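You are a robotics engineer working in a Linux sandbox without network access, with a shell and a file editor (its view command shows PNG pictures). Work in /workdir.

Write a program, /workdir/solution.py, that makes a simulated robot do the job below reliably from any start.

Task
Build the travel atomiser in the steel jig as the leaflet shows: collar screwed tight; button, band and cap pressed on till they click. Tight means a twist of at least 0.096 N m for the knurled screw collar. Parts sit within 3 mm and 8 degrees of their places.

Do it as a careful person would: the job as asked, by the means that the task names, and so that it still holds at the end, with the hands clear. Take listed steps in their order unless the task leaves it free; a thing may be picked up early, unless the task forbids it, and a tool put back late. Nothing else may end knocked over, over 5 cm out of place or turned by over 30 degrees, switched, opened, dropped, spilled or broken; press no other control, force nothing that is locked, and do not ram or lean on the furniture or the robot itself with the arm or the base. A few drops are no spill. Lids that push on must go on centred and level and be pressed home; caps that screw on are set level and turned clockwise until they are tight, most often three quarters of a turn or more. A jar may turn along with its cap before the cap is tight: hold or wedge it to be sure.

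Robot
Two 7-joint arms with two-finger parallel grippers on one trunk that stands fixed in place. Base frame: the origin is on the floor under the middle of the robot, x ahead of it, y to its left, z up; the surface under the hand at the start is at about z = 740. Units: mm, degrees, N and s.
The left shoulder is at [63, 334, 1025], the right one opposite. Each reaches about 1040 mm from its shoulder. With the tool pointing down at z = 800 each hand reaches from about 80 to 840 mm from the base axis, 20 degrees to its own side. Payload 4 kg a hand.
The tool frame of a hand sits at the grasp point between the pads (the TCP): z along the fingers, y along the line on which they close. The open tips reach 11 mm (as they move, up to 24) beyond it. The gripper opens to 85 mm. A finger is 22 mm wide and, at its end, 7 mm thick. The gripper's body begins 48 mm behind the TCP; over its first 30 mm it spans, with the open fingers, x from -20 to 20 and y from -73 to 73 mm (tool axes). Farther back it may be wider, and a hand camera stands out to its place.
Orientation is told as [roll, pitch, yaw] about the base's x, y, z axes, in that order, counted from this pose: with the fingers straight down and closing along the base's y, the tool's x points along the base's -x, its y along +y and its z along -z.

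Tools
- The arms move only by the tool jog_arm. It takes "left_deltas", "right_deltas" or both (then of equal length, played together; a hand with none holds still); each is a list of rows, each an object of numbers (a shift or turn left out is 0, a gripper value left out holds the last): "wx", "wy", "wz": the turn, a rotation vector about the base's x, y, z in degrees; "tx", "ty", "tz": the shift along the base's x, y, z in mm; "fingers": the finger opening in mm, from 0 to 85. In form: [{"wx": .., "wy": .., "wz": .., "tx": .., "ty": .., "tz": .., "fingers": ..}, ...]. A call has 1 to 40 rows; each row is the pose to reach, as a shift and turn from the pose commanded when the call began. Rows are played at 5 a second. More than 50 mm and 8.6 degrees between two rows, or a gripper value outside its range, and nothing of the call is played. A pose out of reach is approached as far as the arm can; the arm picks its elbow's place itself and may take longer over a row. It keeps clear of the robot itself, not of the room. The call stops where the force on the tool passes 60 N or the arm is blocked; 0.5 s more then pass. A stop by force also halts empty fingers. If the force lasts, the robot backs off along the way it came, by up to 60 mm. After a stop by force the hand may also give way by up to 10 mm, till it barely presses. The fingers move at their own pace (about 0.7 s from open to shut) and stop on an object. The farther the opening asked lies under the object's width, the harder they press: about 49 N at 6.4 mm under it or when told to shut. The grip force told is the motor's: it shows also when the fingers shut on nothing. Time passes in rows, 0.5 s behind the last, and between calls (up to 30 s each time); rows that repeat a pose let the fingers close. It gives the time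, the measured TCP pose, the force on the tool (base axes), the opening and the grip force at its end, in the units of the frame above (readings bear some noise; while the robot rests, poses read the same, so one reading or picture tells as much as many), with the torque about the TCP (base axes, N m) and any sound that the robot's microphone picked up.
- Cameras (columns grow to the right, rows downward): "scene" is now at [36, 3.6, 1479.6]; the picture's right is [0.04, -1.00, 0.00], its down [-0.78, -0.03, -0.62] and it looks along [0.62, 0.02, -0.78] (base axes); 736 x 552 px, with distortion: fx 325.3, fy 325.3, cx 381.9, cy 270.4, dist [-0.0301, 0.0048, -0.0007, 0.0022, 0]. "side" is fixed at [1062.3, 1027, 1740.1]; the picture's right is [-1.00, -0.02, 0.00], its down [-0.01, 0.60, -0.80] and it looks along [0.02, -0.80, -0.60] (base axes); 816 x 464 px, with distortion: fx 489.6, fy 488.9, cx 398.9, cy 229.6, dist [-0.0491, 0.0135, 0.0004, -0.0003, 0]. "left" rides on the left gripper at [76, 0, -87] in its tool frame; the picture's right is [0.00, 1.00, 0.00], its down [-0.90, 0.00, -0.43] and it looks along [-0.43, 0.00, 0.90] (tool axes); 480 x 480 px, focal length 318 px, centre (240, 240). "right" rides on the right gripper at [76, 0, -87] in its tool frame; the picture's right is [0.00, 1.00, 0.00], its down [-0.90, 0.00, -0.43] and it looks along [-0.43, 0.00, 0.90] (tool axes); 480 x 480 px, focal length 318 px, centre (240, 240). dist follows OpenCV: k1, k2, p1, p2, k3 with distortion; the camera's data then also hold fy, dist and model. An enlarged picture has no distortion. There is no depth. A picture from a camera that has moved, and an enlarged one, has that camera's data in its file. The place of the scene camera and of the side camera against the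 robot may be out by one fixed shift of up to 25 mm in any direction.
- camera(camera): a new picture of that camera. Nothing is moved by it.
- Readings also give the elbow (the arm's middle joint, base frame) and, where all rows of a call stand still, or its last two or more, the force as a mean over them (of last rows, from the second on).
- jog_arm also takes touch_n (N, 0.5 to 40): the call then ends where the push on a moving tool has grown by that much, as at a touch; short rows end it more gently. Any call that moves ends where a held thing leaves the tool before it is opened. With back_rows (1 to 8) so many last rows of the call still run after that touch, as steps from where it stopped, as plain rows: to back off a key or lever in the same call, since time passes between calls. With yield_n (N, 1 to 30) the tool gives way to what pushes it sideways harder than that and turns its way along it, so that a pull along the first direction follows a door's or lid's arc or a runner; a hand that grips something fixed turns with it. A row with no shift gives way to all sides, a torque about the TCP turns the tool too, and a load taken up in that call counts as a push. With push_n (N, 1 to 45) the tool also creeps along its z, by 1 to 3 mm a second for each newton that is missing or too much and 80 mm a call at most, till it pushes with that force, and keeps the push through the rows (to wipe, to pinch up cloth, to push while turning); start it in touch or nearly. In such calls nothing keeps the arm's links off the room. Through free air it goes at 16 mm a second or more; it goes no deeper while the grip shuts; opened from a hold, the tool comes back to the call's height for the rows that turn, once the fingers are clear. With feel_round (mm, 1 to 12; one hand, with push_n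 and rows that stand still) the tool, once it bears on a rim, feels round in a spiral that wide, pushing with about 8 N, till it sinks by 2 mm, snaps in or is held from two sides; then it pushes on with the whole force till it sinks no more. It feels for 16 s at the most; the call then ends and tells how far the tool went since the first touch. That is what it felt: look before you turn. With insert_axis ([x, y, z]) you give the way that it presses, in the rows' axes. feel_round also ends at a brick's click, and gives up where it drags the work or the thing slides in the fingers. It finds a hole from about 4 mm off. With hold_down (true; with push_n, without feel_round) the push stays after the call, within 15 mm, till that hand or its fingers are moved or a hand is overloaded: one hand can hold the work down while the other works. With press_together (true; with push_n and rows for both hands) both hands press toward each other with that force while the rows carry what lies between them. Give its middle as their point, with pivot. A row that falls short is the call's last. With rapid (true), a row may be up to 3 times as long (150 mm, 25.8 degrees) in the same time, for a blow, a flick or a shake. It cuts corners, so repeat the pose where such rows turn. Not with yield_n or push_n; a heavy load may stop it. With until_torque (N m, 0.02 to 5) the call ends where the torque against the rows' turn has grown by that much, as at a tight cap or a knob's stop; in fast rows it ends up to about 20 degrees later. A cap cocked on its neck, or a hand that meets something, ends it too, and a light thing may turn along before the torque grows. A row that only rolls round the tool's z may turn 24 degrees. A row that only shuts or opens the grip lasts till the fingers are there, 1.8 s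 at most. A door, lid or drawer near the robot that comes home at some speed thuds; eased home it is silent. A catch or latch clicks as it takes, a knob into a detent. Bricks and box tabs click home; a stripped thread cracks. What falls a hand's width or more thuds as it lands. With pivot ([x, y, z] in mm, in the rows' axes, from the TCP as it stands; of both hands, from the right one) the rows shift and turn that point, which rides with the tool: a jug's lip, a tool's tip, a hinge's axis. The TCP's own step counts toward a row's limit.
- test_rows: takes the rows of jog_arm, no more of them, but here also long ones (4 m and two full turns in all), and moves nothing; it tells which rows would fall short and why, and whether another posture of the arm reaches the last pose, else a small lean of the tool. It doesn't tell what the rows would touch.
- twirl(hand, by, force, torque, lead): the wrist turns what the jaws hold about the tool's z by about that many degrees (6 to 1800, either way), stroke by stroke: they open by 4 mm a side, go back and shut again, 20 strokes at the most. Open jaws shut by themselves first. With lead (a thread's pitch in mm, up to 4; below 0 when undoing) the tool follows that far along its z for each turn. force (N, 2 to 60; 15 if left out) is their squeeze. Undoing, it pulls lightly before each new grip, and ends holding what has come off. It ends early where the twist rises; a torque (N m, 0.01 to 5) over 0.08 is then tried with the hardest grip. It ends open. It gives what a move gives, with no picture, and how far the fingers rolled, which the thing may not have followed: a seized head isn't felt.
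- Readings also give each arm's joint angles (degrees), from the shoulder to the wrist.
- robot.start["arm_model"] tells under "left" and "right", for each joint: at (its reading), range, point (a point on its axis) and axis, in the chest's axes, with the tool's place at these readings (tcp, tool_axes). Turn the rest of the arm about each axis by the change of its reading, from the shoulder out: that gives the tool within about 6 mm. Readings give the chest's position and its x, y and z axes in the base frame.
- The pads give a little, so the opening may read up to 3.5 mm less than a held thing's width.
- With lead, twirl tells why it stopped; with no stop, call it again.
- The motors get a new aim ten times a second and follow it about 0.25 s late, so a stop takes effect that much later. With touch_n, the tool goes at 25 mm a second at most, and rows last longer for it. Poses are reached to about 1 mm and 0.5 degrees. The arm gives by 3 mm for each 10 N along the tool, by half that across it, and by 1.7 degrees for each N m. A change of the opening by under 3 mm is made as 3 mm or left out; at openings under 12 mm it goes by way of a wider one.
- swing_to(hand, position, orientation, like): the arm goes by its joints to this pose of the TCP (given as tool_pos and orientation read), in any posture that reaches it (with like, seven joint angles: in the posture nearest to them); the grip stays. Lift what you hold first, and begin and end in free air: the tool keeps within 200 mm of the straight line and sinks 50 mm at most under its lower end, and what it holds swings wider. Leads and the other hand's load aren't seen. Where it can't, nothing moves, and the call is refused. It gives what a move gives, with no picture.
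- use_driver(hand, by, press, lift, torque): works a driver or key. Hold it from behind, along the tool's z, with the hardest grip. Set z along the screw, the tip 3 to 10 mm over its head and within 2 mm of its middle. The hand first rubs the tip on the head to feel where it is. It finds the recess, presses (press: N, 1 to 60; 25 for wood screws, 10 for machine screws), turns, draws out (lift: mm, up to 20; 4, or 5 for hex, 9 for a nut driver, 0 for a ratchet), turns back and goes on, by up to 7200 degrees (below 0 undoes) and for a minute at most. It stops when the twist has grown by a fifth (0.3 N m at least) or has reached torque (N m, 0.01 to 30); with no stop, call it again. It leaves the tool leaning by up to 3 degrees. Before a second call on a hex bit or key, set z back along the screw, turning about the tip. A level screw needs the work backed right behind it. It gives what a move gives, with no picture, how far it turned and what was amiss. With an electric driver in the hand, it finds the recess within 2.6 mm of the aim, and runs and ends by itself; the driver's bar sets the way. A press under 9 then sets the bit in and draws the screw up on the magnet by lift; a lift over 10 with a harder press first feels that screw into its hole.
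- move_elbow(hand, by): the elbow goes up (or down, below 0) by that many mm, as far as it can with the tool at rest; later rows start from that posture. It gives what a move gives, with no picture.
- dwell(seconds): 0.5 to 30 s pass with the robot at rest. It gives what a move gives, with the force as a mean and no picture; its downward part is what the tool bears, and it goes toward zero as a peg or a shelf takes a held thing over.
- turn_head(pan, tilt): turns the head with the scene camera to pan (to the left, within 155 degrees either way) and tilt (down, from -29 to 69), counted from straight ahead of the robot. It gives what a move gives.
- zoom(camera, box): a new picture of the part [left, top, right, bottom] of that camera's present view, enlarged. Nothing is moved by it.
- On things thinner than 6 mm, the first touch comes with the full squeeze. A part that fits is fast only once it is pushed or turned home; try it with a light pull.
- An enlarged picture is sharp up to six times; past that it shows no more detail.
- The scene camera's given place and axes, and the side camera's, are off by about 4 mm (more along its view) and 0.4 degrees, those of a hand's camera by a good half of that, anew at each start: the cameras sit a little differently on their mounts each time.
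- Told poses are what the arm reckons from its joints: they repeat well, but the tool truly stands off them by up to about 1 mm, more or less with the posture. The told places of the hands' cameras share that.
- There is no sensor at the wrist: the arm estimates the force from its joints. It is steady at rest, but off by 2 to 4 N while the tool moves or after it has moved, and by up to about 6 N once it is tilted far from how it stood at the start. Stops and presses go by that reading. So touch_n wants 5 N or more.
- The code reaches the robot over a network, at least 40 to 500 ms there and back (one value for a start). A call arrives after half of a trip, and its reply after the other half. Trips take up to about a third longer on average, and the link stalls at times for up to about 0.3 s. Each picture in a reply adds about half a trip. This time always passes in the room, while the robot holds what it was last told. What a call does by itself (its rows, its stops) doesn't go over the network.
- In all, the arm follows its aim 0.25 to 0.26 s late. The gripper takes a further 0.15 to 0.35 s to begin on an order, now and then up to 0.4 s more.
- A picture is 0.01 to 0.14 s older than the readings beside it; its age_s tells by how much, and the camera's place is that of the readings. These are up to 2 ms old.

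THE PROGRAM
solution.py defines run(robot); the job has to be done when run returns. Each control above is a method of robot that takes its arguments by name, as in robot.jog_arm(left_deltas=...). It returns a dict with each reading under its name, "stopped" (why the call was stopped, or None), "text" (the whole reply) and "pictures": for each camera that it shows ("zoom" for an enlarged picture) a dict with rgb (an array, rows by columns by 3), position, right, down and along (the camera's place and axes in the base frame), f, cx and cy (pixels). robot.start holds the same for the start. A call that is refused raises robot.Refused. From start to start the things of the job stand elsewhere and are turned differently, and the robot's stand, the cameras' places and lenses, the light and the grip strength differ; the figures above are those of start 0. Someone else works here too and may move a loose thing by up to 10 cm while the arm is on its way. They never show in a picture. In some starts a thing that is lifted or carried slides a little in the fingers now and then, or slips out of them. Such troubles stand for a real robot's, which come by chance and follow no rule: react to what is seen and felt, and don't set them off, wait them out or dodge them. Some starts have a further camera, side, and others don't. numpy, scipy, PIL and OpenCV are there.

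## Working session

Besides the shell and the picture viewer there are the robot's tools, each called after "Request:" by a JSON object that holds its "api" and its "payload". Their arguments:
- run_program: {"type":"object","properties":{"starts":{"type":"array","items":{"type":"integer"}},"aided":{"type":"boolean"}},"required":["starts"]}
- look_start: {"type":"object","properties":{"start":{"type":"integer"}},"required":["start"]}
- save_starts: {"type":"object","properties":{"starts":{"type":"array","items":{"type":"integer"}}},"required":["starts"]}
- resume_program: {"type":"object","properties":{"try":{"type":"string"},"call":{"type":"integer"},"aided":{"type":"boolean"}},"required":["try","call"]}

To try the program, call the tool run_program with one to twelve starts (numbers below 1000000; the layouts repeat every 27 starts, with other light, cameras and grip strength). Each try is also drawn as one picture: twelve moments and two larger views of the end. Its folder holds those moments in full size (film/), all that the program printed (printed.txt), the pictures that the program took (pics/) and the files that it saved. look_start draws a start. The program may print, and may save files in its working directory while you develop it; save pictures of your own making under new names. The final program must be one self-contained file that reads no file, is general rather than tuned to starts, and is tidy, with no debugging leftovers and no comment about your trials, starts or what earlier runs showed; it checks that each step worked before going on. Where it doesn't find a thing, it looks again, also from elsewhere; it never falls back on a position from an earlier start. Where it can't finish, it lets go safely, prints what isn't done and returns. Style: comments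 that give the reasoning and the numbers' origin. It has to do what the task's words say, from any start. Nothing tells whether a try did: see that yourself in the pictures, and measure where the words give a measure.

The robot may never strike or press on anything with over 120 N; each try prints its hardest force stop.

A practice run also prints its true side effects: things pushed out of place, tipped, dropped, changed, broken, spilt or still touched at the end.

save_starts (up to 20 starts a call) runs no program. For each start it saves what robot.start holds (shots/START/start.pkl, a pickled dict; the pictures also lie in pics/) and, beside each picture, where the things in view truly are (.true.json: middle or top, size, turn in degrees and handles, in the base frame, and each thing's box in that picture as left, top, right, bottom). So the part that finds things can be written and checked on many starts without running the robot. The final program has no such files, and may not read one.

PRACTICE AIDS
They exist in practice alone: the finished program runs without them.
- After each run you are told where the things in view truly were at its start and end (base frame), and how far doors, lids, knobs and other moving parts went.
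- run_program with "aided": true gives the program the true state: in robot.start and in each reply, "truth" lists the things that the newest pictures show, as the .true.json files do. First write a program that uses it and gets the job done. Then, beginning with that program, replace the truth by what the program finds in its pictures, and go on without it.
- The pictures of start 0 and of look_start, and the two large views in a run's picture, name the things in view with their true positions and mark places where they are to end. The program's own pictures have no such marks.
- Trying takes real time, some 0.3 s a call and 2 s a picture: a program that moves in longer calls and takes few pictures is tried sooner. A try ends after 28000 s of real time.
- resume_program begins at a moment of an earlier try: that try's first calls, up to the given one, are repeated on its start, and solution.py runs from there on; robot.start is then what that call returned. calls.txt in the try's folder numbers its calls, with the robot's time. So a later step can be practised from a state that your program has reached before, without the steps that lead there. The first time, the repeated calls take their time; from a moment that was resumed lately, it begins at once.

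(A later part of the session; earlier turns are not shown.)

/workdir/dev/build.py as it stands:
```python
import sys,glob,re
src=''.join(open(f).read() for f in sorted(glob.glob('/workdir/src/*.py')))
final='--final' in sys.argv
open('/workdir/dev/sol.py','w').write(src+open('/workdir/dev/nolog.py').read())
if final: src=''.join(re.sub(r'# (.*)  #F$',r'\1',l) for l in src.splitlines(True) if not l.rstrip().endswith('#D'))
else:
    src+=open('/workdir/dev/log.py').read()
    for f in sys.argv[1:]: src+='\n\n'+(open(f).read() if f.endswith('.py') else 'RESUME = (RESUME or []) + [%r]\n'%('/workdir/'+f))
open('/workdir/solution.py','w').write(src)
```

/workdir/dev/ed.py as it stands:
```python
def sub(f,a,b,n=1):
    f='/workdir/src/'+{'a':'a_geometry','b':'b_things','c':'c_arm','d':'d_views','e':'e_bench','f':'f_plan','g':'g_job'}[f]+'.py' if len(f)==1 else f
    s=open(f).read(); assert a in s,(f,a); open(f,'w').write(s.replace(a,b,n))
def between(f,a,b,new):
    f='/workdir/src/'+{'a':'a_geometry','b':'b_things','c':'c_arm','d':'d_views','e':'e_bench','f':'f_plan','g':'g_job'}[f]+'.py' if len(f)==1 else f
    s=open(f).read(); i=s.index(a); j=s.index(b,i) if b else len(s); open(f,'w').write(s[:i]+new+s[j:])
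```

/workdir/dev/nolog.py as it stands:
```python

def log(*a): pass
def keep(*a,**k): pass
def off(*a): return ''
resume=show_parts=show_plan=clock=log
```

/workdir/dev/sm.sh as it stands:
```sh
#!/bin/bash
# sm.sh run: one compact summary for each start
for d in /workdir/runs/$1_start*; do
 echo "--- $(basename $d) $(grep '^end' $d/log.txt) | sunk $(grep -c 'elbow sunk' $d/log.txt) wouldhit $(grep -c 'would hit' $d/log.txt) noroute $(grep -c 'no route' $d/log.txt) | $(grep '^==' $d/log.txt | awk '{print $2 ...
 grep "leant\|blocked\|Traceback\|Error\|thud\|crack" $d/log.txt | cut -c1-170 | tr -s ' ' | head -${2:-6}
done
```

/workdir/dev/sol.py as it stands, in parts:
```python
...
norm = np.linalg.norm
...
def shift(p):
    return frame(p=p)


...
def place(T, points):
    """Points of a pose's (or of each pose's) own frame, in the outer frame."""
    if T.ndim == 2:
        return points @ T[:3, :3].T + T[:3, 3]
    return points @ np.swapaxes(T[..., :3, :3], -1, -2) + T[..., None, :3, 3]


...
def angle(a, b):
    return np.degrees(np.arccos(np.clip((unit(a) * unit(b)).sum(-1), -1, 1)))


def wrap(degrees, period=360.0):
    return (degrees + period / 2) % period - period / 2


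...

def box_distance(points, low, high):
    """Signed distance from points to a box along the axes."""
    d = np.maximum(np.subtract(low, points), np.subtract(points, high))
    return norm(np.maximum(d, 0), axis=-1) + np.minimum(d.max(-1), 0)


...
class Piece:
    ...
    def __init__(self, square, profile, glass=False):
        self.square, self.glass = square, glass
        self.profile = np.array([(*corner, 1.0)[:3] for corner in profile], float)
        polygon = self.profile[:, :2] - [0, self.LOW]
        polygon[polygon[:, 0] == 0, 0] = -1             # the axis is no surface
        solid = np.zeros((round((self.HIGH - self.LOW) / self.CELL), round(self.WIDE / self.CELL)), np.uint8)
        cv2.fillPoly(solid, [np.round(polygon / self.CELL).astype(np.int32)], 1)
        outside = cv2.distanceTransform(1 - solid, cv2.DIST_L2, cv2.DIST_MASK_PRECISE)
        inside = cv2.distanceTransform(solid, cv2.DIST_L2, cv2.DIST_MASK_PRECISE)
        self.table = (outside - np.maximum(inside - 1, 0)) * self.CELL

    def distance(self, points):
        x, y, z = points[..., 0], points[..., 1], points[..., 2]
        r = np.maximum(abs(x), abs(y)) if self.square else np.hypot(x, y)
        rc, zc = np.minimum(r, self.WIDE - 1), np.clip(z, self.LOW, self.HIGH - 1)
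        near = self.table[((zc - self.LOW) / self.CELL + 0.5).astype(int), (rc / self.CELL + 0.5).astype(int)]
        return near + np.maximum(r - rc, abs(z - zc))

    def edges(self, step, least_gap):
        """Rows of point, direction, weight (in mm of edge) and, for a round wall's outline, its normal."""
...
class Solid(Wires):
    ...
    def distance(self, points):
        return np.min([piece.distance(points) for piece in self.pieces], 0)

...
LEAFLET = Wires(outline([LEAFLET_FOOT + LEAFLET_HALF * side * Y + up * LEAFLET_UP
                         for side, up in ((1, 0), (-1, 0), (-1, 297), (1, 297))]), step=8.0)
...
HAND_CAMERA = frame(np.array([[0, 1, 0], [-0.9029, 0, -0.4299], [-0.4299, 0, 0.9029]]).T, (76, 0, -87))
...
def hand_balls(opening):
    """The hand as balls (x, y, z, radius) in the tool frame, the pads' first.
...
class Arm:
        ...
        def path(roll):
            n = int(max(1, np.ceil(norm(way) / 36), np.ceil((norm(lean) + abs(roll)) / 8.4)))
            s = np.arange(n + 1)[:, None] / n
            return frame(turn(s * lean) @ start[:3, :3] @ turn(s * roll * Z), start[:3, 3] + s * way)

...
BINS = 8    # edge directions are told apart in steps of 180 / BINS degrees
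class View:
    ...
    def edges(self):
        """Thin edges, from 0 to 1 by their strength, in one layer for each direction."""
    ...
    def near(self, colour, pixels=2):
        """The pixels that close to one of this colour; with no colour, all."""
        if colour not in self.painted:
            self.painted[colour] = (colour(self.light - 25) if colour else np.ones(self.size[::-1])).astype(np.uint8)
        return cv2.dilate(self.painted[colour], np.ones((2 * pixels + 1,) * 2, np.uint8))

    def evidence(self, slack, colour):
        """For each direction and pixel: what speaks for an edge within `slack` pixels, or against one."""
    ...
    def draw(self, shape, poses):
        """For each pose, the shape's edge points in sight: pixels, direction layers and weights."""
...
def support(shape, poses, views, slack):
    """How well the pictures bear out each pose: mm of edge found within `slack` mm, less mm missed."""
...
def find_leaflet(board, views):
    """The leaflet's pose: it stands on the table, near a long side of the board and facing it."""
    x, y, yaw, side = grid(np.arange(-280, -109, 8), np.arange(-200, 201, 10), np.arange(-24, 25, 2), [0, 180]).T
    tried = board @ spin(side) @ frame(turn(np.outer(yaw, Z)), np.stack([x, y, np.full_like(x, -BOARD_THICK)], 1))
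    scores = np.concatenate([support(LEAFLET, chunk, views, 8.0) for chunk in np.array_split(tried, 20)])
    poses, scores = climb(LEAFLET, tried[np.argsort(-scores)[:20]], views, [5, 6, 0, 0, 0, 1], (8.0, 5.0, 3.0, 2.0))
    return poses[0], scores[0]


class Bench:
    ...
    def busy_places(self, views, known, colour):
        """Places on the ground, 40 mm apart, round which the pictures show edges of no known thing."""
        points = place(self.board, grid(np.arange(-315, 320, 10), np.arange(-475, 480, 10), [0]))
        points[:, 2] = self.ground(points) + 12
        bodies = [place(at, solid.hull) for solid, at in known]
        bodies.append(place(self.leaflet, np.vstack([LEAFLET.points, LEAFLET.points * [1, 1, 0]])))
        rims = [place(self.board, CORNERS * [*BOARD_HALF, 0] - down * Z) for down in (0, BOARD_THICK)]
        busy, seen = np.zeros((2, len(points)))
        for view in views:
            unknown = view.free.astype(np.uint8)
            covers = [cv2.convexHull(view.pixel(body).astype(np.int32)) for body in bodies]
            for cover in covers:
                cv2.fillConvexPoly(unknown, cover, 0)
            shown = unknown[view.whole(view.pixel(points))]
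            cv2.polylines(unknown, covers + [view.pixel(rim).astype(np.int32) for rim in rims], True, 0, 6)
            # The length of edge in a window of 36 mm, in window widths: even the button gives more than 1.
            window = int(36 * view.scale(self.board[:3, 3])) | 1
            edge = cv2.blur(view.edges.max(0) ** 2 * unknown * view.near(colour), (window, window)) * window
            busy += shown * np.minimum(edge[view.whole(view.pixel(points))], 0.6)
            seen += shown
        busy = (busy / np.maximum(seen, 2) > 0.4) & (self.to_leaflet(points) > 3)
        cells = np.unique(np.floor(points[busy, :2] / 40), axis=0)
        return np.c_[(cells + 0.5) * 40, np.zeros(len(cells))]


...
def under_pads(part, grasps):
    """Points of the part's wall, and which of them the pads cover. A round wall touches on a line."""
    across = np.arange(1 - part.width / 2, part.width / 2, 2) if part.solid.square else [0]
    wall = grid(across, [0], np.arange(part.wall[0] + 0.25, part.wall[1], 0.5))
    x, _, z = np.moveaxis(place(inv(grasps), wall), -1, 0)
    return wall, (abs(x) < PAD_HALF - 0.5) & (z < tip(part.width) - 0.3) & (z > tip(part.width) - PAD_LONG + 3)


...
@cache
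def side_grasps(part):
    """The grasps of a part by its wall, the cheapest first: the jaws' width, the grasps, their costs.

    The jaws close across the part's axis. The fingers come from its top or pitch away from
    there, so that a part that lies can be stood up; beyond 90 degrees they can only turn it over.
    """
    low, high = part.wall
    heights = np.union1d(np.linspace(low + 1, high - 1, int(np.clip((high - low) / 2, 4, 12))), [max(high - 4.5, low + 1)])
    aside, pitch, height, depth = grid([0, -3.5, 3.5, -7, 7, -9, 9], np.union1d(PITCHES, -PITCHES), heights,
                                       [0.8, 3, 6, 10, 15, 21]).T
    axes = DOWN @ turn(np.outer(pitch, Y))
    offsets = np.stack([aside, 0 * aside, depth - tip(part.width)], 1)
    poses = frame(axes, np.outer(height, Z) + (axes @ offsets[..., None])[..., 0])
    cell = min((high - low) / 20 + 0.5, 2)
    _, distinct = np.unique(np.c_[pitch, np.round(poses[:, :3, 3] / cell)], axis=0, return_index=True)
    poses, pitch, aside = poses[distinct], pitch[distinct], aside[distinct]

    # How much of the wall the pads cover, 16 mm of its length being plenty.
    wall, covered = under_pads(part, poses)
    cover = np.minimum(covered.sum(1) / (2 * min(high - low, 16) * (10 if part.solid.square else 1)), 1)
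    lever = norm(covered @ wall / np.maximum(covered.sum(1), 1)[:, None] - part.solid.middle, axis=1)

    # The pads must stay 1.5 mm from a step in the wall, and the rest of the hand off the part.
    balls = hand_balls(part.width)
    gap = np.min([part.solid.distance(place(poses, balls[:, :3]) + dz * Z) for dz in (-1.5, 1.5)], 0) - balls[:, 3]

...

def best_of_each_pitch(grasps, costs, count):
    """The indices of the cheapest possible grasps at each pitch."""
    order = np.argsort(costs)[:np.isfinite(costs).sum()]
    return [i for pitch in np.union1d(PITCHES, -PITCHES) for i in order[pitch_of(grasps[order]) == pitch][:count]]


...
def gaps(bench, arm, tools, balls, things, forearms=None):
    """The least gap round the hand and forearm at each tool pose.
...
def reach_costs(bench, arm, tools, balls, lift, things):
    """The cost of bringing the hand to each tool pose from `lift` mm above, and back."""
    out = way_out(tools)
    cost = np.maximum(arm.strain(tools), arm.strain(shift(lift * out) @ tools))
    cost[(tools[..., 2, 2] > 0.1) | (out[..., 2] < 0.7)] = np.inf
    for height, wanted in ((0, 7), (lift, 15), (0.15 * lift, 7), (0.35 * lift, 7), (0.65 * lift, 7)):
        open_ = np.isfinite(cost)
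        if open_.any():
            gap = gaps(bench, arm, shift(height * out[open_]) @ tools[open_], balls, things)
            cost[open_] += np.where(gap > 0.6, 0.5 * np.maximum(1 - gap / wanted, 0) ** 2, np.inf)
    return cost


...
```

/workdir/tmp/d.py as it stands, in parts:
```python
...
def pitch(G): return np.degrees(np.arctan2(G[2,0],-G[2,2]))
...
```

Request:
{"api": "run_program", "payload": {"starts": [4,5,6,7,9,10,13,15,17,18,20,24], "aided": true}}

```text
start 4: the simulator could not run this start; take another

start 5: the simulator could not run this start; take another

start 6: the simulator could not run this start; take another

start 7: the program ran to its end; ended at 1750 s after 787 calls; force stops 0; side effects: none; picture: runs/040_start7/film.png
truly, at the start (base frame, mm): square atomiser case middle [514.0, 57.0, 769.0], turned -91.0 degrees; square refill vial middle [501.0, 99.0, 775.0], turned -91.0 degrees; neck seal middle [715.0, -60.0, 764.0], turned 90.0 degrees; atomiser pump middle [610.0, 210.0, 795.0], turned 90.0 degrees; leather case sleeve middle [519.0, -28.0, 758.0], turned 102.0 degrees; knurled screw collar middle [603.0, 279.0, 749.0], turned 101.0 degrees; spray button middle [680.0, 110.0, 759.0], turned -28.0 degrees; copper trim band middle [571.0, -229.0, 744.0], turned -66.0 degrees; tall atomiser cap middle [657.0, -56.0, 769.0], turned -23.0 degrees; atomiser leaflet middle [398.0, 46.0, 873.0], turned 90.0 degrees; steel atomiser jig middle [685.0, 40.0, 764.0], turned 90.0 degrees; atomiser parts board middle [655.0, 40.0, 777.0], turned 90.0 degrees
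truly, at the end (base frame, mm): square atomiser case middle [686.0, 40.0, 791.0], turned 179.0 degrees; square refill vial middle [685.0, 40.0, 804.0], turned 89.0 degrees; atomiser pump middle [685.0, 40.0, 830.0], turned 35.0 degrees; leather case sleeve middle [685.0, 41.0, 796.0], turned 0.0 degrees; knurled screw collar middle [685.0, 40.0, 846.0], turned -58.0 degrees; spray button middle [685.0, 40.0, 871.0], turned -57.0 degrees; copper trim band middle [686.0, 40.0, 818.0], turned 0.0 degrees; tall atomiser cap middle [686.0, 40.0, 854.0], turned -89.0 degrees
At the neck seal: the fingers closed to 10 mm, which is not the neck seal's width.
At the neck seal: the fingers closed to 10 mm, which is not the neck seal's width.
At the neck seal: the neck seal slipped out of the fingers.
At the button: the button is no longer where it was.
The atomiser is built.

start 9: the program did not end by itself; ended at 58 s after 41 calls; force stops 0; side effects: none; picture: runs/040_start9/film.png
truly, at the start (base frame, mm): square atomiser case middle [714.0, -40.0, 783.0], turned 79.0 degrees; square refill vial middle [705.0, 295.0, 792.0], turned -2.0 degrees; neck seal middle [765.0, -10.0, 764.0], turned 90.0 degrees; atomiser pump middle [660.0, 260.0, 795.0], turned 90.0 degrees; leather case sleeve middle [597.0, -89.0, 768.0], turned 151.0 degrees; knurled screw collar middle [622.0, 346.0, 749.0], turned 35.0 degrees; spray button middle [751.0, 280.0, 759.0], turned 126.0 degrees; copper trim band middle [674.0, -146.0, 751.0], turned -89.0 degrees; tall atomiser cap middle [708.0, 189.0, 769.0], turned 19.0 degrees; atomiser leaflet middle [439.0, 151.0, 873.0], turned 87.0 degrees
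truly, at the end (base frame, mm): square atomiser case middle [714.0, -40.0, 783.0], turned 79.0 degrees; square refill vial middle [705.0, 295.0, 792.0], turned -2.0 degrees; neck seal middle [765.0, -10.0, 764.0], turned 90.0 degrees; atomiser pump middle [660.0, 260.0, 795.0], turned 90.0 degrees; leather case sleeve middle [597.0, -89.0, 768.0], turned 151.0 degrees; knurled screw collar middle [622.0, 346.0, 749.0], turned 35.0 degrees; spray button middle [751.0, 280.0, 759.0], turned 126.0 degrees; copper trim band middle [674.0, -146.0, 751.0], turned -89.0 degrees; tall atomiser cap middle [708.0, 189.0, 769.0], turned 19.0 degrees; steel atomiser jig middle [735.0, 90.0, 764.0], turned 90.0 degrees; atomiser parts board middle [705.0, 90.0, 777.0], turned 90.0 degrees; atomiser leaflet middle [439.0, 151.0, 873.0], turned 87.0 degrees

start 10: the program ran to its end; ended at 1160 s after 588 calls; force stops 0; side effects: none; picture: runs/040_start10/film.png
truly, at the start (base frame, mm): square atomiser case middle [547.0, 111.0, 783.0], turned -172.0 degrees; square refill vial middle [607.0, -195.0, 792.0], turned 26.0 degrees; neck seal middle [715.0, -110.0, 764.0], turned 90.0 degrees; atomiser pump middle [610.0, 160.0, 795.0], turned 90.0 degrees; leather case sleeve middle [573.0, -41.0, 768.0], turned -119.0 degrees; knurled screw collar middle [662.0, 241.0, 749.0], turned -10.0 degrees; spray button middle [701.0, 218.0, 747.0], turned -45.0 degrees; copper trim band middle [716.0, -304.0, 744.0], turned 175.0 degrees; tall atomiser cap middle [508.0, 194.0, 757.0], turned -176.0 degrees; atomiser leaflet middle [397.0, -42.0, 873.0], turned 93.0 degrees; atomiser parts board middle [655.0, -10.0, 777.0], turned 90.0 degrees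; steel atomiser jig middle [685.0, -10.0, 764.0], turned 90.0 degrees
truly, at the end (base frame, mm): square atomiser case middle [686.0, -9.0, 791.0], turned -90.0 degrees; square refill vial middle [686.0, -9.0, 804.0], turned 88.0 degrees; atomiser pump middle [685.0, -9.0, 830.0], turned 148.0 degrees; leather case sleeve middle [686.0, -9.0, 796.0], turned 180.0 degrees; knurled screw collar middle [686.0, -9.0, 846.0], turned 66.0 degrees; spray button middle [685.0, -9.0, 871.0], turned 151.0 degrees; copper trim band middle [686.0, -9.0, 818.0], turned 180.0 degrees; tall atomiser cap middle [686.0, -9.0, 854.0], turned -4.0 degrees
At the band: the band is no longer where it was.
The atomiser is built.

start 13: the simulator could not run this start; take another

start 15: the simulator could not run this start; take another

start 17: the program ran to its end; ended at 1426 s after 631 calls; force stops 0; side effects: none; picture: runs/040_start17/film.png
truly, at the start (base frame, mm): square atomiser case middle [596.0, -208.0, 783.0], turned -146.0 degrees; square refill vial middle [616.0, 95.0, 792.0], turned -22.0 degrees; neck seal middle [765.0, -210.0, 764.0], turned 90.0 degrees; atomiser pump middle [660.0, 60.0, 795.0], turned 90.0 degrees; leather case sleeve middle [600.0, -309.0, 768.0], turned -138.0 degrees; knurled screw collar middle [702.0, 125.0, 754.0], turned 2.0 degrees; spray button middle [750.0, 101.0, 759.0], turned 103.0 degrees; copper trim band middle [683.0, -348.0, 751.0], turned -19.0 degrees; tall atomiser cap middle [586.0, -63.0, 767.0], turned -180.0 degrees; atomiser leaflet middle [443.0, -138.0, 873.0], turned 93.0 degrees; atomiser parts board middle [705.0, -110.0, 777.0], turned 90.0 degrees
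truly, at the end (base frame, mm): square atomiser case middle [736.0, -110.0, 791.0], turned -90.0 degrees; square refill vial middle [736.0, -110.0, 804.0], turned -90.0 degrees; atomiser pump middle [736.0, -109.0, 830.0], turned 12.0 degrees; leather case sleeve middle [736.0, -110.0, 796.0], turned 90.0 degrees; knurled screw collar middle [736.0, -110.0, 846.0], turned -37.0 degrees; spray button middle [736.0, -109.0, 871.0], turned 57.0 degrees; copper trim band middle [736.0, -110.0, 818.0], turned -90.0 degrees; tall atomiser cap middle [736.0, -110.0, 854.0], turned -90.0 degrees
At the button: the button is no longer where it was.
At the sleeve: the sleeve slipped out of the fingers.
The atomiser is built.

start 18: the program ran to its end; ended at 1487 s after 723 calls; force stops 0; side effects: none; picture: runs/040_start18/film.png
truly, at the start (base frame, mm): square atomiser case middle [785.0, 208.0, 775.0], turned -149.0 degrees; square refill vial middle [661.0, -118.0, 792.0], turned 73.0 degrees; neck seal middle [585.0, 110.0, 764.0], turned -90.0 degrees; atomiser pump middle [690.0, -160.0, 795.0], turned -90.0 degrees; leather case sleeve middle [718.0, 95.0, 768.0], turned -19.0 degrees; knurled screw collar middle [627.0, -177.0, 761.0], turned -35.0 degrees; spray button middle [653.0, -220.0, 747.0], turned 161.0 degrees; copper trim band middle [628.0, 106.0, 756.0], turned -103.0 degrees; tall atomiser cap middle [768.0, -177.0, 765.0], turned 0.0 degrees; steel atomiser jig middle [615.0, 10.0, 764.0], turned -90.0 degrees; atomiser parts board middle [645.0, 10.0, 777.0], turned -90.0 degrees
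truly, at the end (base frame, mm): square atomiser case middle [616.0, 9.0, 791.0], turned 90.0 degrees; square refill vial middle [617.0, 10.0, 804.0], turned 90.0 degrees; atomiser pump middle [617.0, 10.0, 830.0], turned -64.0 degrees; leather case sleeve middle [617.0, 10.0, 796.0], turned -90.0 degrees; knurled screw collar middle [617.0, 10.0, 846.0], turned -81.0 degrees; spray button middle [617.0, 10.0, 871.0], turned -161.0 degrees; copper trim band middle [616.0, 9.0, 818.0], turned -91.0 degrees; tall atomiser cap middle [616.0, 9.0, 854.0], turned -90.0 degrees; purple t-shirt middle [495.0, 762.0, 766.0], its own corners (two of the hem, then the upper outer ends) [[440.0, 739.0, 746.0], [466.0, 786.0, 742.0], [504.0, 728.0, 741.0], [494.0, 908.0, 747.0]], the middle of its top edge [535.0, 800.0, 742.0], 20% lying open
At the band: the band does not go in; it stops 6 mm short.
At the cap: the cap slipped out of the fingers.
The atomiser is built.

start 20: the simulator could not run this start; take another

start 24: the simulator could not run this start; take another
```

```bash
cd /workdir; ls runs | grep 040; dev/sm.sh 040; ls -la runs/040_start9; cat runs/040_start9/printed.txt; cat runs/040_start9/log.txt | tail; tail -5 runs/040_start9/calls.txt | cut -c1-200; free -m; nproc; ls runs/040_start4 2>/dev/null
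```

```text
040_start10
040_start13
040_start15
040_start17
040_start18
040_start20
040_start24
040_start4
040_start5
040_start6
040_start7
040_start9
--- 040_start10 end call 588 t 1160 real 1809 cpu 160 | sunk 5 wouldhit 0 noroute 0 | cas2 via2 nec2 pum2 col3 but3 sle2 ban4 cap3 
--- 040_start13  | sunk 1 wouldhit 0 noroute 0 | 
--- 040_start15  | sunk 0 wouldhit 0 noroute 0 | 
--- 040_start17 end call 631 t 1426 real 2105 cpu 188 | sunk 5 wouldhit 0 noroute 0 | cas2 via2 nec2 pum2 col3 but4 sle3 ban3 cap4 
--- 040_start18 end call 723 t 1487 real 2254 cpu 194 | sunk 10 wouldhit 0 noroute 0 | cas2 via2 nec2 pum2 col3 but3 sle2 ban4 cap5 
 > 594 jog_arm ['heard: thud', 'stopped in row 7 (right hand): the held thing left the tool; the commanded pose is now the measured one']
--- 040_start20  | sunk 1 wouldhit 0 noroute 0 | 
--- 040_start24  | sunk 2 wouldhit 0 noroute 0 | 
--- 040_start4  | sunk 0 wouldhit 0 noroute 0 | 
--- 040_start5  | sunk 1 wouldhit 0 noroute 0 | 
--- 040_start6  | sunk 2 wouldhit 0 noroute 0 | 
--- 040_start7 end call 787 t 1750 real 2432 cpu 243 | sunk 7 wouldhit 0 noroute 0 | cas3 via2 nec5 pum2 col3 but4 sle2 ban3 cap3 
--- 040_start9  | sunk 0 wouldhit 0 noroute 0 | 
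total 1372
drwxr-xr-x  4 agent agent    4096 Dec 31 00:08 .
drwxr-xr-x 79 agent agent    4096 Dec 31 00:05 ..
-rw-r--r--  1 agent agent     732 Jan  1  1970 calls.txt
drwxr-xr-x  2 agent agent    4096 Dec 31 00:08 film
-rw-r--r--  1 agent agent 1261015 Jan  1  1970 film.png
-rw-r--r--  1 agent agent     190 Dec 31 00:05 log.txt
drwxr-xr-x  2 agent agent    4096 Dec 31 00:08 pics
-rw-r--r--  1 agent agent       0 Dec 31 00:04 printed.txt
-rw-r--r--  1 agent agent  114862 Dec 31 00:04 solution.py
bearings 1493.125901353174 538.1938005289965 2 [707.1  89.4 755.6] 0.08488502873556583
board [705.3  90.1 752.2] -0.059329942410292234 [array([-0.6,  1.2,  0.3]), array([-1.4,  1.3, -0.4])]
37 52.8 s test_rows
38 55.0 s jog_arm
39 56.2 s jog_arm
40 57.5 s jog_arm
41 57.6 s camera
               total        used        free      shared  buff/cache   available
Mem:            3984         359        3649          13         200        3625
Swap:              0           0           0
2
log.txt
pics
printed.txt
solution.py
```

```bash
cd /workdir; for s in 4 5 6 13 15 20 24; do echo "-- $s"; ls -la --time-style=full-iso runs/040_start$s/log.txt | awk '{print $5,$7}'; cat runs/040_start$s/printed.txt | tail -3; tail -2 runs/040_start$s/log.txt | cut -c1-150; done; dmesg 2>/dev/null | tail -5; cat /sys/fs/cgroup/memory.events 2>/dev/null; cat /sys/fs/cgroup/memory.max 2>/dev/null; df -h /workdir | tail -1; du -sh runs; cat src/d_views.py
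```

```text
-- 4
187 00:06:09.511373195
bearings 1628.7066314664974 574.168387264618 2 [656.7  41.8 751.8] 0.1716823383698047
board [655.3  40.3 751.8] 0.12163106533829623 [array([-1.1,  1.1, -4.1]), array([ 0.3, -1.1, -0.2])]
-- 5
107 00:05:54.735372489
bearings 1431.749327595928 599.4722543977891 2 [653.9  -9.7 753.3] 0.14657328645181122
      elbow sunk 20
-- 6
131 00:06:11.447373288
      elbow sunk 22
      elbow sunk 21
-- 13
108 00:05:53.447372427
bearings 1512.4167200583368 652.650283800572 2 [655.2 -10.2 750.4] 0.030124536947587217
      elbow sunk 22
-- 15
86 00:05:37.815371680
bearings 1507.983755136776 727.83663717207 2 [705.1  88.7 751.9] -0.46438265325025957
-- 20
108 00:06:08.747373159
bearings 1613.1824665161123 616.5181010965891 2 [657.2 -58.8 751.8] -0.1170909724080189
      elbow sunk 27
-- 24
126 00:06:05.891373022
      elbow sunk 37
      elbow sunk 16
/dev/vda        252G  4.4G   77G   6% /
2.8G	runs


# ---------------------------------------------------------------------------------------------
# Pictures, and matching shapes to their edges
# ---------------------------------------------------------------------------------------------

Fit = namedtuple("Fit", "pose share in_sight")
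BINS = 8    # edge directions are told apart in steps of 180 / BINS degrees


class View:
    """A hand camera's picture. What the hand covers is left out, unless `with_hand` is set."""

    def __init__(self, picture, arm, with_hand=False):
        # The camera's place is reckoned from the tool's, since that is what the arm is steered by.
        # The place that comes with the picture differs from it by up to 2 mm.
        self.tool, self.told = arm.pose, arm.pose @ HAND_CAMERA
        self.arm, self.width, self.with_hand = arm, arm.width, with_hand
        self.f, self.rgb = picture["f"], np.ascontiguousarray(picture["rgb"])
        self.centre = np.array([picture["cx"], picture["cy"]]) - 0.5    # pixel middles are whole numbers
        self.size = np.array(self.rgb.shape[1::-1])
        # Edges are judged against the brightness round them, so that they count as much in the
        # shade as in the light. The 25 that is added keeps the grain of dark faces down.
        self.light = cv2.GaussianBlur(self.rgb.astype(np.float32) + 25, (0, 0), 0.8)
        self.painted, self.spread = {}, {}

    @property
    def pose(self):
        return self.told @ self.arm.mount

    @property
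    def eye(self):
        return self.pose[:3, 3]

    def pixel(self, points):
        q = place(inv(self.pose), points)
        return self.centre + self.f * q[..., :2] / np.maximum(q[..., 2:], 1.0)

    def scale(self, point):
        """Pixels to a mm at this point."""
        return self.f / max(place(inv(self.pose), point)[2], 1.0)

    def whole(self, pixels):
        """Rows and columns of the nearest pixels."""
        p = np.clip(pixels + 0.5, 0, self.size - 1).astype(int)
        return p[..., 1], p[..., 0]

    def shows(self, points):
        return self.free[self.whole(self.pixel(points))]

    def sample(self, image, pixels):
        """An image of this view's size, read at a two-dimensional array of pixel positions."""
        return cv2.remap(image, pixels.astype(np.float32), None, cv2.INTER_LINEAR, borderMode=cv2.BORDER_REPLICATE)

    @cached_property
    def free(self):
        """The pixels that count: not those of the hand, nor of the picture's rim."""
        free = np.zeros(self.size[::-1], np.uint8)
        free[2:-2, 2:-2] = 1
        if not self.with_hand:
            for side in (-1, 1):
                finger = grid([-12, 12], side * (self.width / 2 + np.array([-0.7, 13])), tip(self.width) + np.array([0, -48]))
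                cv2.fillConvexPoly(free, cv2.convexHull(self.pixel(place(self.tool, finger)).astype(np.int32)), 0)
            balls = hand_balls(self.width)[PAD_BALLS:]
            for ball in balls[(balls[:, 2] > -70) & (balls[:, 3] > 7)]:
                p = place(self.tool, ball[:3])
                cv2.circle(free, tuple(map(int, self.pixel(p))), int(1.2 * ball[3] * self.scale(p)), 0, -1)
        return free > 0

    @cached_property
    def edges(self):
        """Thin edges, from 0 to 1 by their strength, in one layer for each direction."""
        gx, gy = (cv2.Sobel(np.log(self.light), cv2.CV_32F, *order, scale=1 / 8) for order in ((1, 0), (0, 1)))
        xx, xy, yy = (cv2.GaussianBlur(p.mean(2), (0, 0), 0.6) for p in (gx * gx, gx * gy, gy * gy))
        power, across = np.hypot(xx - yy, 2 * xy), np.arctan2(2 * xy, xx - yy) / 2
        here = np.indices(power.shape)[::-1].transpose(1, 2, 0)
        step = np.stack([np.cos(across), np.sin(across)], -1)
        crest = (power >= self.sample(power, here + step)) & (power >= self.sample(power, here - step))
        # Half strength at 2.5 % a pixel: the wood's grain stays under that, the glass lies over it.
        strength = crest * power ** 2 / (power ** 2 + 0.025 ** 4)
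        off = [abs(wrap(across * BINS / np.pi - b, BINS)) for b in range(BINS)]
        return np.array([strength * np.clip(2 - 1.6 * o, 0, 1) for o in off], np.float32)

    def near(self, colour, pixels=2):
        """The pixels that close to one of this colour; with no colour, all."""
        if colour not in self.painted:
            self.painted[colour] = (colour(self.light - 25) if colour else np.ones(self.size[::-1])).astype(np.uint8)
        return cv2.dilate(self.painted[colour], np.ones((2 * pixels + 1,) * 2, np.uint8))

    def evidence(self, slack, colour):
        """For each direction and pixel: what speaks for an edge within `slack` pixels, or against one."""
        slack = int(np.clip(round(slack), 1, 14))
        if (slack, colour) not in self.spread:
            layers = []
            for edge in self.edges * self.near(colour):
                layer = edge
                for d in range(1, slack + 1):
                    edge = cv2.dilate(edge, cv2.getStructuringElement((cv2.MORPH_RECT, cv2.MORPH_CROSS)[d % 2], (3, 3)))
                    layer = np.maximum(layer, edge * (1 - (d / (slack + 1)) ** 1.5))
                # Where edges crowd, as on the leaflet, finding one says less.
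                layers.append(layer - 0.2 - 0.5 * cv2.blur(layer, (8 * slack + 9,) * 2))
            self.spread[slack, colour] = (np.array(layers) * 100).astype(np.int8)
        return self.spread[slack, colour] * self.free

    def draw(self, shape, poses):
        """For each pose, the shape's edge points in sight: pixels, direction layers and weights."""
        M = (inv(self.pose) @ poses).astype(np.float32)
        R, middle = M[:, :3, :3], place(M, shape.middle[None])
        order, weights = shape.aspects
        side = (-(middle @ R)[:, 0] @ shape.SIDES.T).argmax(1)
        q = place(M, shape.points[order[side]].astype(np.float32))
        way = shape.ways[order[side]].astype(np.float32) @ R.transpose(0, 2, 1)
        flat = q[..., :2] / np.maximum(q[..., 2:], 1.0)
        along = way[..., :2] - flat * way[..., 2:]
        layer = np.round(np.arctan2(along[..., 0], -along[..., 1]) * (BINS / np.pi)).astype(int) % BINS
        return self.centre + self.f * flat, layer, weights[side]


def look(arm, middle=None, radius=0.0, with_hand=False):
    """A new picture of the hand's camera, enlarged to the given ball if there is one."""
    if middle is None:
        picture = arm.robot.camera(camera=arm.side)["pictures"][arm.side]
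    else:
        x, y, depth = place(inv(arm.pose @ HAND_CAMERA @ arm.mount), middle)
        half = np.clip(HAND_F * radius / max(depth, 1), HAND_SIZE / 12, HAND_SIZE / 2)     # sharp up to six times
        pixel = np.clip(HAND_SIZE / 2 + HAND_F * np.array([x, y]) / max(depth, 1), half, HAND_SIZE - half)
        picture = arm.robot.zoom(camera=arm.side, box=[*map(float, pixel - half), *map(float, pixel + half)])["pictures"]["zoom"]
    return View(picture, arm, with_hand)


def support(shape, poses, views, slack):
    """How well the pictures bear out each pose: mm of edge found within `slack` mm, less mm missed."""
    total = np.zeros(len(poses))
    for view in views:
        pixels, layer, weights = view.draw(shape, poses)
        evidence = view.evidence(slack * view.scale(place(poses[0], shape.middle)), shape.colour)
        total += (evidence[(layer, *view.whole(pixels))] * weights).sum(1) / 100
    return total


def sweep(shape, poses, shifts, views, slack):
    """The support of every pose under every shift.

    Over a few cm a shift only moves the shape's picture, so each pose is drawn once, and all
    the sums make one product of a sparse matrix with a dense one.
    """
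    total = np.zeros((len(poses), len(shifts)), np.float32)
    middle = place(poses, shape.middle[None]).mean((0, 1))
    for view in views:
        pixels, layer, weights = view.draw(shape, poses)
        moved = np.round(view.pixel(middle + shifts) - view.pixel(middle)).astype(int)
        rim = abs(moved).max() + 1
        evidence = view.evidence(slack * view.scale(middle), shape.colour)
        evidence = np.pad(evidence, ((0, 0), (2 * rim,) * 2, (2 * rim,) * 2))
        at = (np.clip(pixels + 0.5, -rim, view.size + rim - 1) + 2 * rim).astype(int)
        cells, which = np.unique(np.ravel_multi_index((layer, at[..., 1], at[..., 0]), evidence.shape), return_inverse=True)
        rows = np.arange(len(poses) + 1) * weights.shape[1]
        drawn = sparse.csr_matrix((weights.astype(np.float32).ravel() / 100, which.ravel(), rows), (len(poses), len(cells)))
        total += drawn @ evidence.ravel()[cells[:, None] + moved @ [1, evidence.shape[2]]].astype(np.float32)
    return total


def nudged(poses, steps, pivot, axes=np.eye(3)):
    """Poses shifted by steps[:3] and turned by steps[3:], along the given axes, about a point of their own."""
    at = place(poses, pivot[None])[..., 0, :]
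    R = turn(steps[..., 3:] @ axes.T) @ poses[..., :3, :3]
    return frame(R, at + steps[..., :3] @ axes.T - R @ pivot)


def climb(shape, poses, views, play, slacks, axes=np.eye(3), penalty=None):
    """Moves each pose uphill in support, by random steps of about `play` that shrink with the slack."""
    chance = np.random.default_rng(0)
    for slack in slacks:
        for size in np.geomspace(1, 0.35, 5) * slack / slacks[0]:
            steps = chance.normal(size=(len(poses), 32, 6)) * (chance.random((len(poses), 32, 6)) < 0.6) * play * size
            steps[:, 0] = 0
            tried = nudged(poses[:, None], steps, shape.middle, axes)
            flat = tried.reshape(-1, 4, 4)
            score = (support(shape, flat, views, slack) - (penalty(flat) if penalty else 0)).reshape(len(poses), -1)
            poses = tried[np.arange(len(poses)), score.argmax(1)]
    order = np.argsort(-score.max(1))
    return poses[order], score.max(1)[order]


class Sighting:
    """A shape's edge points in one view, each paired with the nearest edge across it."""

    def __init__(self, view, shape, pose, slack, others=()):
        points = place(pose, shape.points)
        keep = shape.in_sight(place(inv(pose), view.eye))
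        pixels = view.pixel(points)
        keep &= view.shows(points)
        for solid, at in others:
            keep[keep] = ~solid.hides(place(inv(at), points[keep]), place(inv(at), view.eye))
        self.view, self.points, pixels = view, shape.points[keep], pixels[keep]
        self.scale = view.scale(place(pose, shape.middle))
        ways = shape.ways[keep] @ pose[:3, :3].T
        along = unit(view.pixel(points[keep] + 0.1 * ways) - pixels)
        self.normals = along[:, ::-1] * [1, -1]
        self.lengths = shape.weights[keep] * norm(np.cross(ways, unit(view.eye - points[keep])), axis=1)
        if isinstance(shape, Solid):
            # Edges that fall together in the picture, as those of a face seen edge-on, count
            # only once: a square of 3 mm holds no more than its diagonal.
            _, cell = np.unique(np.floor(pixels / (3 * self.scale)) @ [1, 1e4], return_inverse=True)
            self.lengths *= 4.2 / np.maximum(np.bincount(cell, self.lengths), 4.2)[cell]
        self.found, self.strengths = pixels, np.zeros(len(pixels))
        if keep.any():
            self.pair(along, max(slack * self.scale, 0.8), view.near(shape.colour))

    def pair(self, along, slack, allowed):
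        across = np.arange(-round(5 * slack) - 3, round(5 * slack) + 4) / 2
        lines = self.found[:, None] + across[:, None] * self.normals[:, None]
        profile = np.mean([self.view.sample(self.view.light, lines + d * along[:, None]) for d in (-2, -1, 0, 1, 2)], 0)
        slope = np.sqrt(((profile[:, 2:] - profile[:, :-2]) ** 2).mean(2))
        before, here, after, across = slope[:, :-2], slope[:, 1:-1], slope[:, 2:], across[2:-2]
        contrast = here / profile[:, 2:-2].mean(2)
        strength = (here > before) * (here >= after) * contrast ** 4 / (contrast ** 4 + 0.02 ** 4)
        strength *= allowed[self.view.whole(lines[:, 2:-2])]
        best = np.arange(len(here)), (strength * np.exp(-0.5 * (across / slack) ** 2)).argmax(1)
        crest = (before[best] - after[best]) / np.minimum(before[best] - 2 * here[best] + after[best], -1e-9) / 4
        self.found = self.found + (across[best[1]] + np.clip(crest, -0.25, 0.25))[:, None] * self.normals
        self.strengths = strength[best]

    def misses(self, pose):
        """How far, in mm, the edges found lie from those of the shape at this pose."""
        return ((self.view.pixel(place(pose, self.points)) - self.found) * self.normals).sum(1) / self.scale

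    def borne_out(self, pose):
        """mm of edge found within half a mm (or a pixel) of its place, and mm of edge in sight."""
        near = abs(self.misses(pose)) < max(0.5, 1 / self.scale)
        return np.array([(self.lengths * self.strengths * near).sum(), self.lengths.sum()])


def least_misses(misses, weights, doubt, x, slack):
    """A robust Gauss-Newton step on the numbers x, each of which is expected within its doubt of 0."""
    r = misses(x)
    J = np.stack([misses(x + step) - r for step in 0.01 * np.eye(len(x))], 1) / 0.01
    step, prior = np.zeros(len(x)), 1 / np.maximum(doubt, 1e-3) ** 2
    for _ in range(6):
        w = weights / (1 + ((r + J @ step) / (0.5 * slack)) ** 2)
        step = -np.linalg.solve(J.T @ (J * w[:, None]) + np.diag(prior), J.T @ (w * r) + prior * x)
    return x + step


def fit(shape, pose, views, doubt, slacks=(1.5, 1.0, 0.7, 0.5, 0.4), axes=np.eye(3), **sight):
    """The pose near the given one that fits the edges best, the share of its edges in sight
    that bear it out, and their length. `doubt` is how far off the given pose may be: in three
    shifts and three turns, along the given axes. Against that, each mm of edge weighs as one
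    reading that is good to a mm."""
    def at(x):
        return nudged(pose, x, shape.middle, axes)

    x = np.zeros(6)
    for slack in slacks:
        seen = [Sighting(view, shape, at(x), slack, **sight) for view in views]
        weights = np.concatenate([s.lengths * s.strengths for s in seen])
        x = least_misses(lambda x: np.concatenate([s.misses(at(x)) for s in seen]), weights, np.array(doubt), x, slack)
    found, in_sight = np.sum([s.borne_out(at(x)) for s in seen], 0)
    return Fit(at(x), found / max(in_sight, 30.0), in_sight)


def best_fit(part, pose, steps, views, doubt, axes=np.eye(3), others=()):
    """The best fit of a part, starting from the pose and from the likeliest of the given steps away from it."""
    tried = nudged(pose, steps, part.solid.middle, axes)
    likely = tried[np.argsort(-support(part.sketch, tried, views, 1.8))[:8]]
    likely = climb(part.sketch, likely, views, 0.6 * np.array(doubt), (1.8, 1.0), axes)[0][:3]
    fits = [fit(part.solid, guess, views, doubt, axes=axes, others=others) for guess in [pose, *likely]]
    ends = np.outer([part.solid.foot, part.solid.top], Z)
    # Between near equals the one nearer to the given pose is the likelier.
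    return max(fits, key=lambda seen: seen.share + 0.1 / (1 + ((place(seen.pose, ends) - place(pose, ends)) ** 2).sum() / 18))
```

```bash
cd /workdir; export OMP_NUM_THREADS=1 OPENBLAS_NUM_THREADS=1; rm -rf src_ctx7; cp -r src src_ctx7; cp dev/sol.py dev/sol_old.py; python - <<'E'
import sys; sys.path.insert(0,'dev')
from ed import *
sub('a',"self.table = (outside - np.maximum(inside - 1, 0)) * self.CELL\n","self.table = np.round(10 * (outside - np.maximum(inside - 1, 0))).astype(np.int16)     # in tenths of a cell\n")
sub('a',"return near + np.maximum(r - rc, abs(z - zc))","return near * (self.CELL / 10) + np.maximum(r - rc, abs(z - zc))")
sub('a','''def box_distance(''','''def in_batches(function, poses, size=300):
    """A function's values for many poses, taken a few at a time to spare memory."""
    return np.concatenate([function(poses[i:i + size]) for i in range(0, len(poses), size)])


def box_distance(''')
between('f','''    # How much of the wall the pads cover, 16 mm''','''def best_of_each_pitch''','''    cost = (pitch / 50) ** 2 + (aside / 7) ** 2 + in_batches(partial(hold_costs, part), poses)
    order = np.argsort(cost)[:np.isfinite(cost).sum()]
    return part.width, poses[order], cost[order]


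''')
sub('f',"poses, pitch, aside = poses[distinct], pitch[distinct], aside[distinct]\n\n","poses, pitch, aside = poses[distinct], pitch[distinct], aside[distinct]\n")
sub('f','''@cache
def side_grasps''','''def hold_costs(part, grasps):
    """The cost of how each grasp holds the part; infinite where it cannot."""
    # How much of the wall the pads cover, 16 mm of its length being plenty.
    wall, covered = under_pads(part, grasps)
    cover = np.minimum(covered.sum(1) / (2 * min(np.ptp(part.wall), 16) * (10 if part.solid.square else 1)), 1)
    lever = norm(covered @ wall / np.maximum(covered.sum(1), 1)[:, None] - part.solid.middle, axis=1)

    # The pads must stay 1.5 mm from a step in the wall, and the rest of the hand off the part.
    balls = hand_balls(part.width)
    gap = np.min([part.solid.distance(place(grasps, balls[:, :3]) + dz * Z) for dz in (-1.5, 1.5)], 0) - balls[:, 3]

    # Seen from straight over its top, a part shows little of how it is tilted in the fingers.
    end_on = angle(place(grasps, HAND_CAMERA[None, :3, 3])[:, 0] - part.solid.middle, Z) < 15
    cost = 4 * (1 - cover) ** 2 + (lever / 60) ** 2 + 0.4 * end_on
    return np.where((gap.min(1) > -0.3) & (cover > 0.33), cost, np.inf)


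@cache
def side_grasps''')
sub('e',"scores = np.concatenate([support(LEAFLET, chunk, views, 8.0) for chunk in np.array_split(tried, 20)])","scores = in_batches(partial(support, LEAFLET, views=views, slack=8.0), tried, 1000)")
sub('d','"""Thin edges, from 0 to 1 by their strength','"""Thin edges, from 0 to 100 by their strength')
sub('d','''        off = [abs(wrap(across * BINS / np.pi - b, BINS)) for b in range(BINS)]
        return np.array([strength * np.clip(2 - 1.6 * o, 0, 1) for o in off], np.float32)''','''        shares = (np.clip(2 - 1.6 * abs(wrap(across * BINS / np.pi - b, BINS)), 0, 1) for b in range(BINS))
        return np.array([np.round(100 * strength * share).astype(np.uint8) for share in shares])''')
between('d','''        if (slack, colour) not in self.spread:''','''    def draw(''','''        if (slack, colour) not in self.spread:
            layers = []
            for edge in self.edges * self.near(colour):
                layer = edge
                for d in range(1, slack + 1):
                    edge = cv2.dilate(edge, cv2.getStructuringElement((cv2.MORPH_RECT, cv2.MORPH_CROSS)[d % 2], (3, 3)))
                    layer = np.maximum(layer, cv2.convertScaleAbs(edge, alpha=1 - (d / (slack + 1)) ** 1.5))
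                # Where edges crowd, as on the leaflet, finding one says less.
                layers.append(cv2.addWeighted(layer, 1, cv2.blur(layer, (8 * slack + 9,) * 2), -0.5, -20, dtype=cv2.CV_8S))
            self.spread = dict([*self.spread.items()][-2:])     # only the latest are kept, to spare memory
            self.spread[slack, colour] = np.array(layers) * self.free
        return self.spread[slack, colour]

''')
sub('e',"cv2.blur(view.edges.max(0) ** 2 * unknown","cv2.blur((view.edges.max(0) / 100) ** 2 * unknown")
sub('d','''        total += drawn @ evidence.ravel()[cells[:, None] + moved @ [1, evidence.shape[2]]].astype(np.float32)''','''        under = np.stack([evidence.ravel()[cells + step] for step in moved @ [1, evidence.shape[2]]], 1)
        total += drawn @ under.astype(np.float32)''')
E
python dev/build.py; python tmp/mem.py 040_start7
```

```text
sol now 127056 kB peak 127056 kB cpu 0.5
views now 183416 kB peak 263308 kB cpu 0.7
find_board now 187184 kB peak 190924 kB cpu 1.6
leaflet now 238328 kB peak 247916 kB cpu 7.9
find_parts now 321552 kB peak 382452 kB cpu 62.3
[3, 3, 3, 3, 3, 3, 3, 3]
case 1.23; vial 252.23; neck seal 0.01; pump 0.0; collar 0.0; button 0.0; sleeve 0.0; band 0.01; cap 0.01; 
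views gone now 241344 kB peak 321316 kB cpu 62.3
plan case now 241408 kB peak 241408 kB cpu 63.0
aside now 303152 kB peak 314936 kB cpu 66.4
plan vial now 303152 kB peak 303152 kB cpu 66.7
aside now 257120 kB peak 376632 kB cpu 69.4
plan neck seal now 257120 kB peak 257124 kB cpu 69.5
aside now 257184 kB peak 257184 kB cpu 71.5
plan button now 257184 kB peak 257184 kB cpu 71.6
aside now 257396 kB peak 257396 kB cpu 73.5
```

```bash
cd /workdir; export OMP_NUM_THREADS=1 OPENBLAS_NUM_THREADS=1; python - <<'E'
import sys; sys.path.insert(0,'dev')
from ed import *
sub('a','''def in_batches(function, poses, size=300):
    """A function's values for many poses, taken a few at a time to spare memory."""
    return np.concatenate([function(poses[i:i + size]) for i in range(0, len(poses), size)])''','''def in_batches(function, items, size=300):
    """A function's values for many items, taken a few at a time to spare memory."""
    return np.concatenate([function(items[i:i + size]) for i in range(0, len(items), size)])''')
sub('f',"gap = gaps(bench, arm, shift(height * out[open_]) @ tools[open_], balls, things)","gap = in_batches(partial(gaps, bench, arm, balls=balls, things=things), shift(height * out[open_]) @ tools[open_])")
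sub('d','''        under = np.stack([evidence.ravel()[cells + step] for step in moved @ [1, evidence.shape[2]]], 1)
        total += drawn @ under.astype(np.float32)''','''        total += in_batches(lambda steps: (drawn @ evidence.ravel()[cells[:, None] + steps].astype(np.float32)).T,
                            moved @ [1, evidence.shape[2]], 16).T''')
E
python dev/build.py; python tmp/mem.py 040_start7; grep -E "^parts" runs/040_start7/log.txt | head -1 | cut -c1-600; ls runs/040_start7/state_* | head -3
```

```text
sol now 127216 kB peak 127216 kB cpu 0.6
views now 183508 kB peak 263468 kB cpu 0.8
find_board now 187768 kB peak 191032 kB cpu 1.6
leaflet now 249220 kB peak 252308 kB cpu 7.7
find_parts now 241968 kB peak 286300 kB cpu 58.8
[3, 3, 3, 3, 3, 3, 3, 3]
case 1.23; vial 252.23; neck seal 0.01; pump 0.0; collar 0.0; button 0.0; sleeve 0.0; band 0.01; cap 0.01; 
views gone now 241968 kB peak 241968 kB cpu 58.8
plan case now 242032 kB peak 242032 kB cpu 59.5
aside now 242032 kB peak 242032 kB cpu 63.1
plan vial now 242032 kB peak 242032 kB cpu 63.4
aside now 242032 kB peak 267756 kB cpu 66.1
plan neck seal now 242032 kB peak 242032 kB cpu 66.2
aside now 242032 kB peak 242032 kB cpu 68.4
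plan button now 242032 kB peak 242032 kB cpu 68.4
aside now 256372 kB peak 256372 kB cpu 70.4
parts neck seal [714. -60. 763.] t5 ERR [-1.1  0.2 -0.9] tilt 0 | cap [656. -56. 768.] t90 ERR [-1.2  0.1 -0.9] tilt 90 | collar [603. 280. 750.] t0 ERR [-0.4  0.5  0.9] tilt 0 | case [512.  57. 768.] t63 ERR [-1.7 -0.  -0.9] tilt 63 | sleeve [518. -28. 757.] t90 ERR [-1.2  0.1 -1.1] tilt 90 | pump [609. 211. 796.] t1 ERR [-0.6  0.7  1.2] tilt 0 | button [679. 110. 758.] t1 ERR [-1.   0.  -0.9] tilt 0 | vial [499.  99. 774.] t47 ERR [-1.7 -0.2 -1.3] tilt 48 | band [ 570. -229.  744.] t2 ERR [-0.7 -0.   0. ] tilt 0 MISSING []
runs/040_start7/state_109.pkl
runs/040_start7/state_118.pkl
runs/040_start7/state_149.pkl
```

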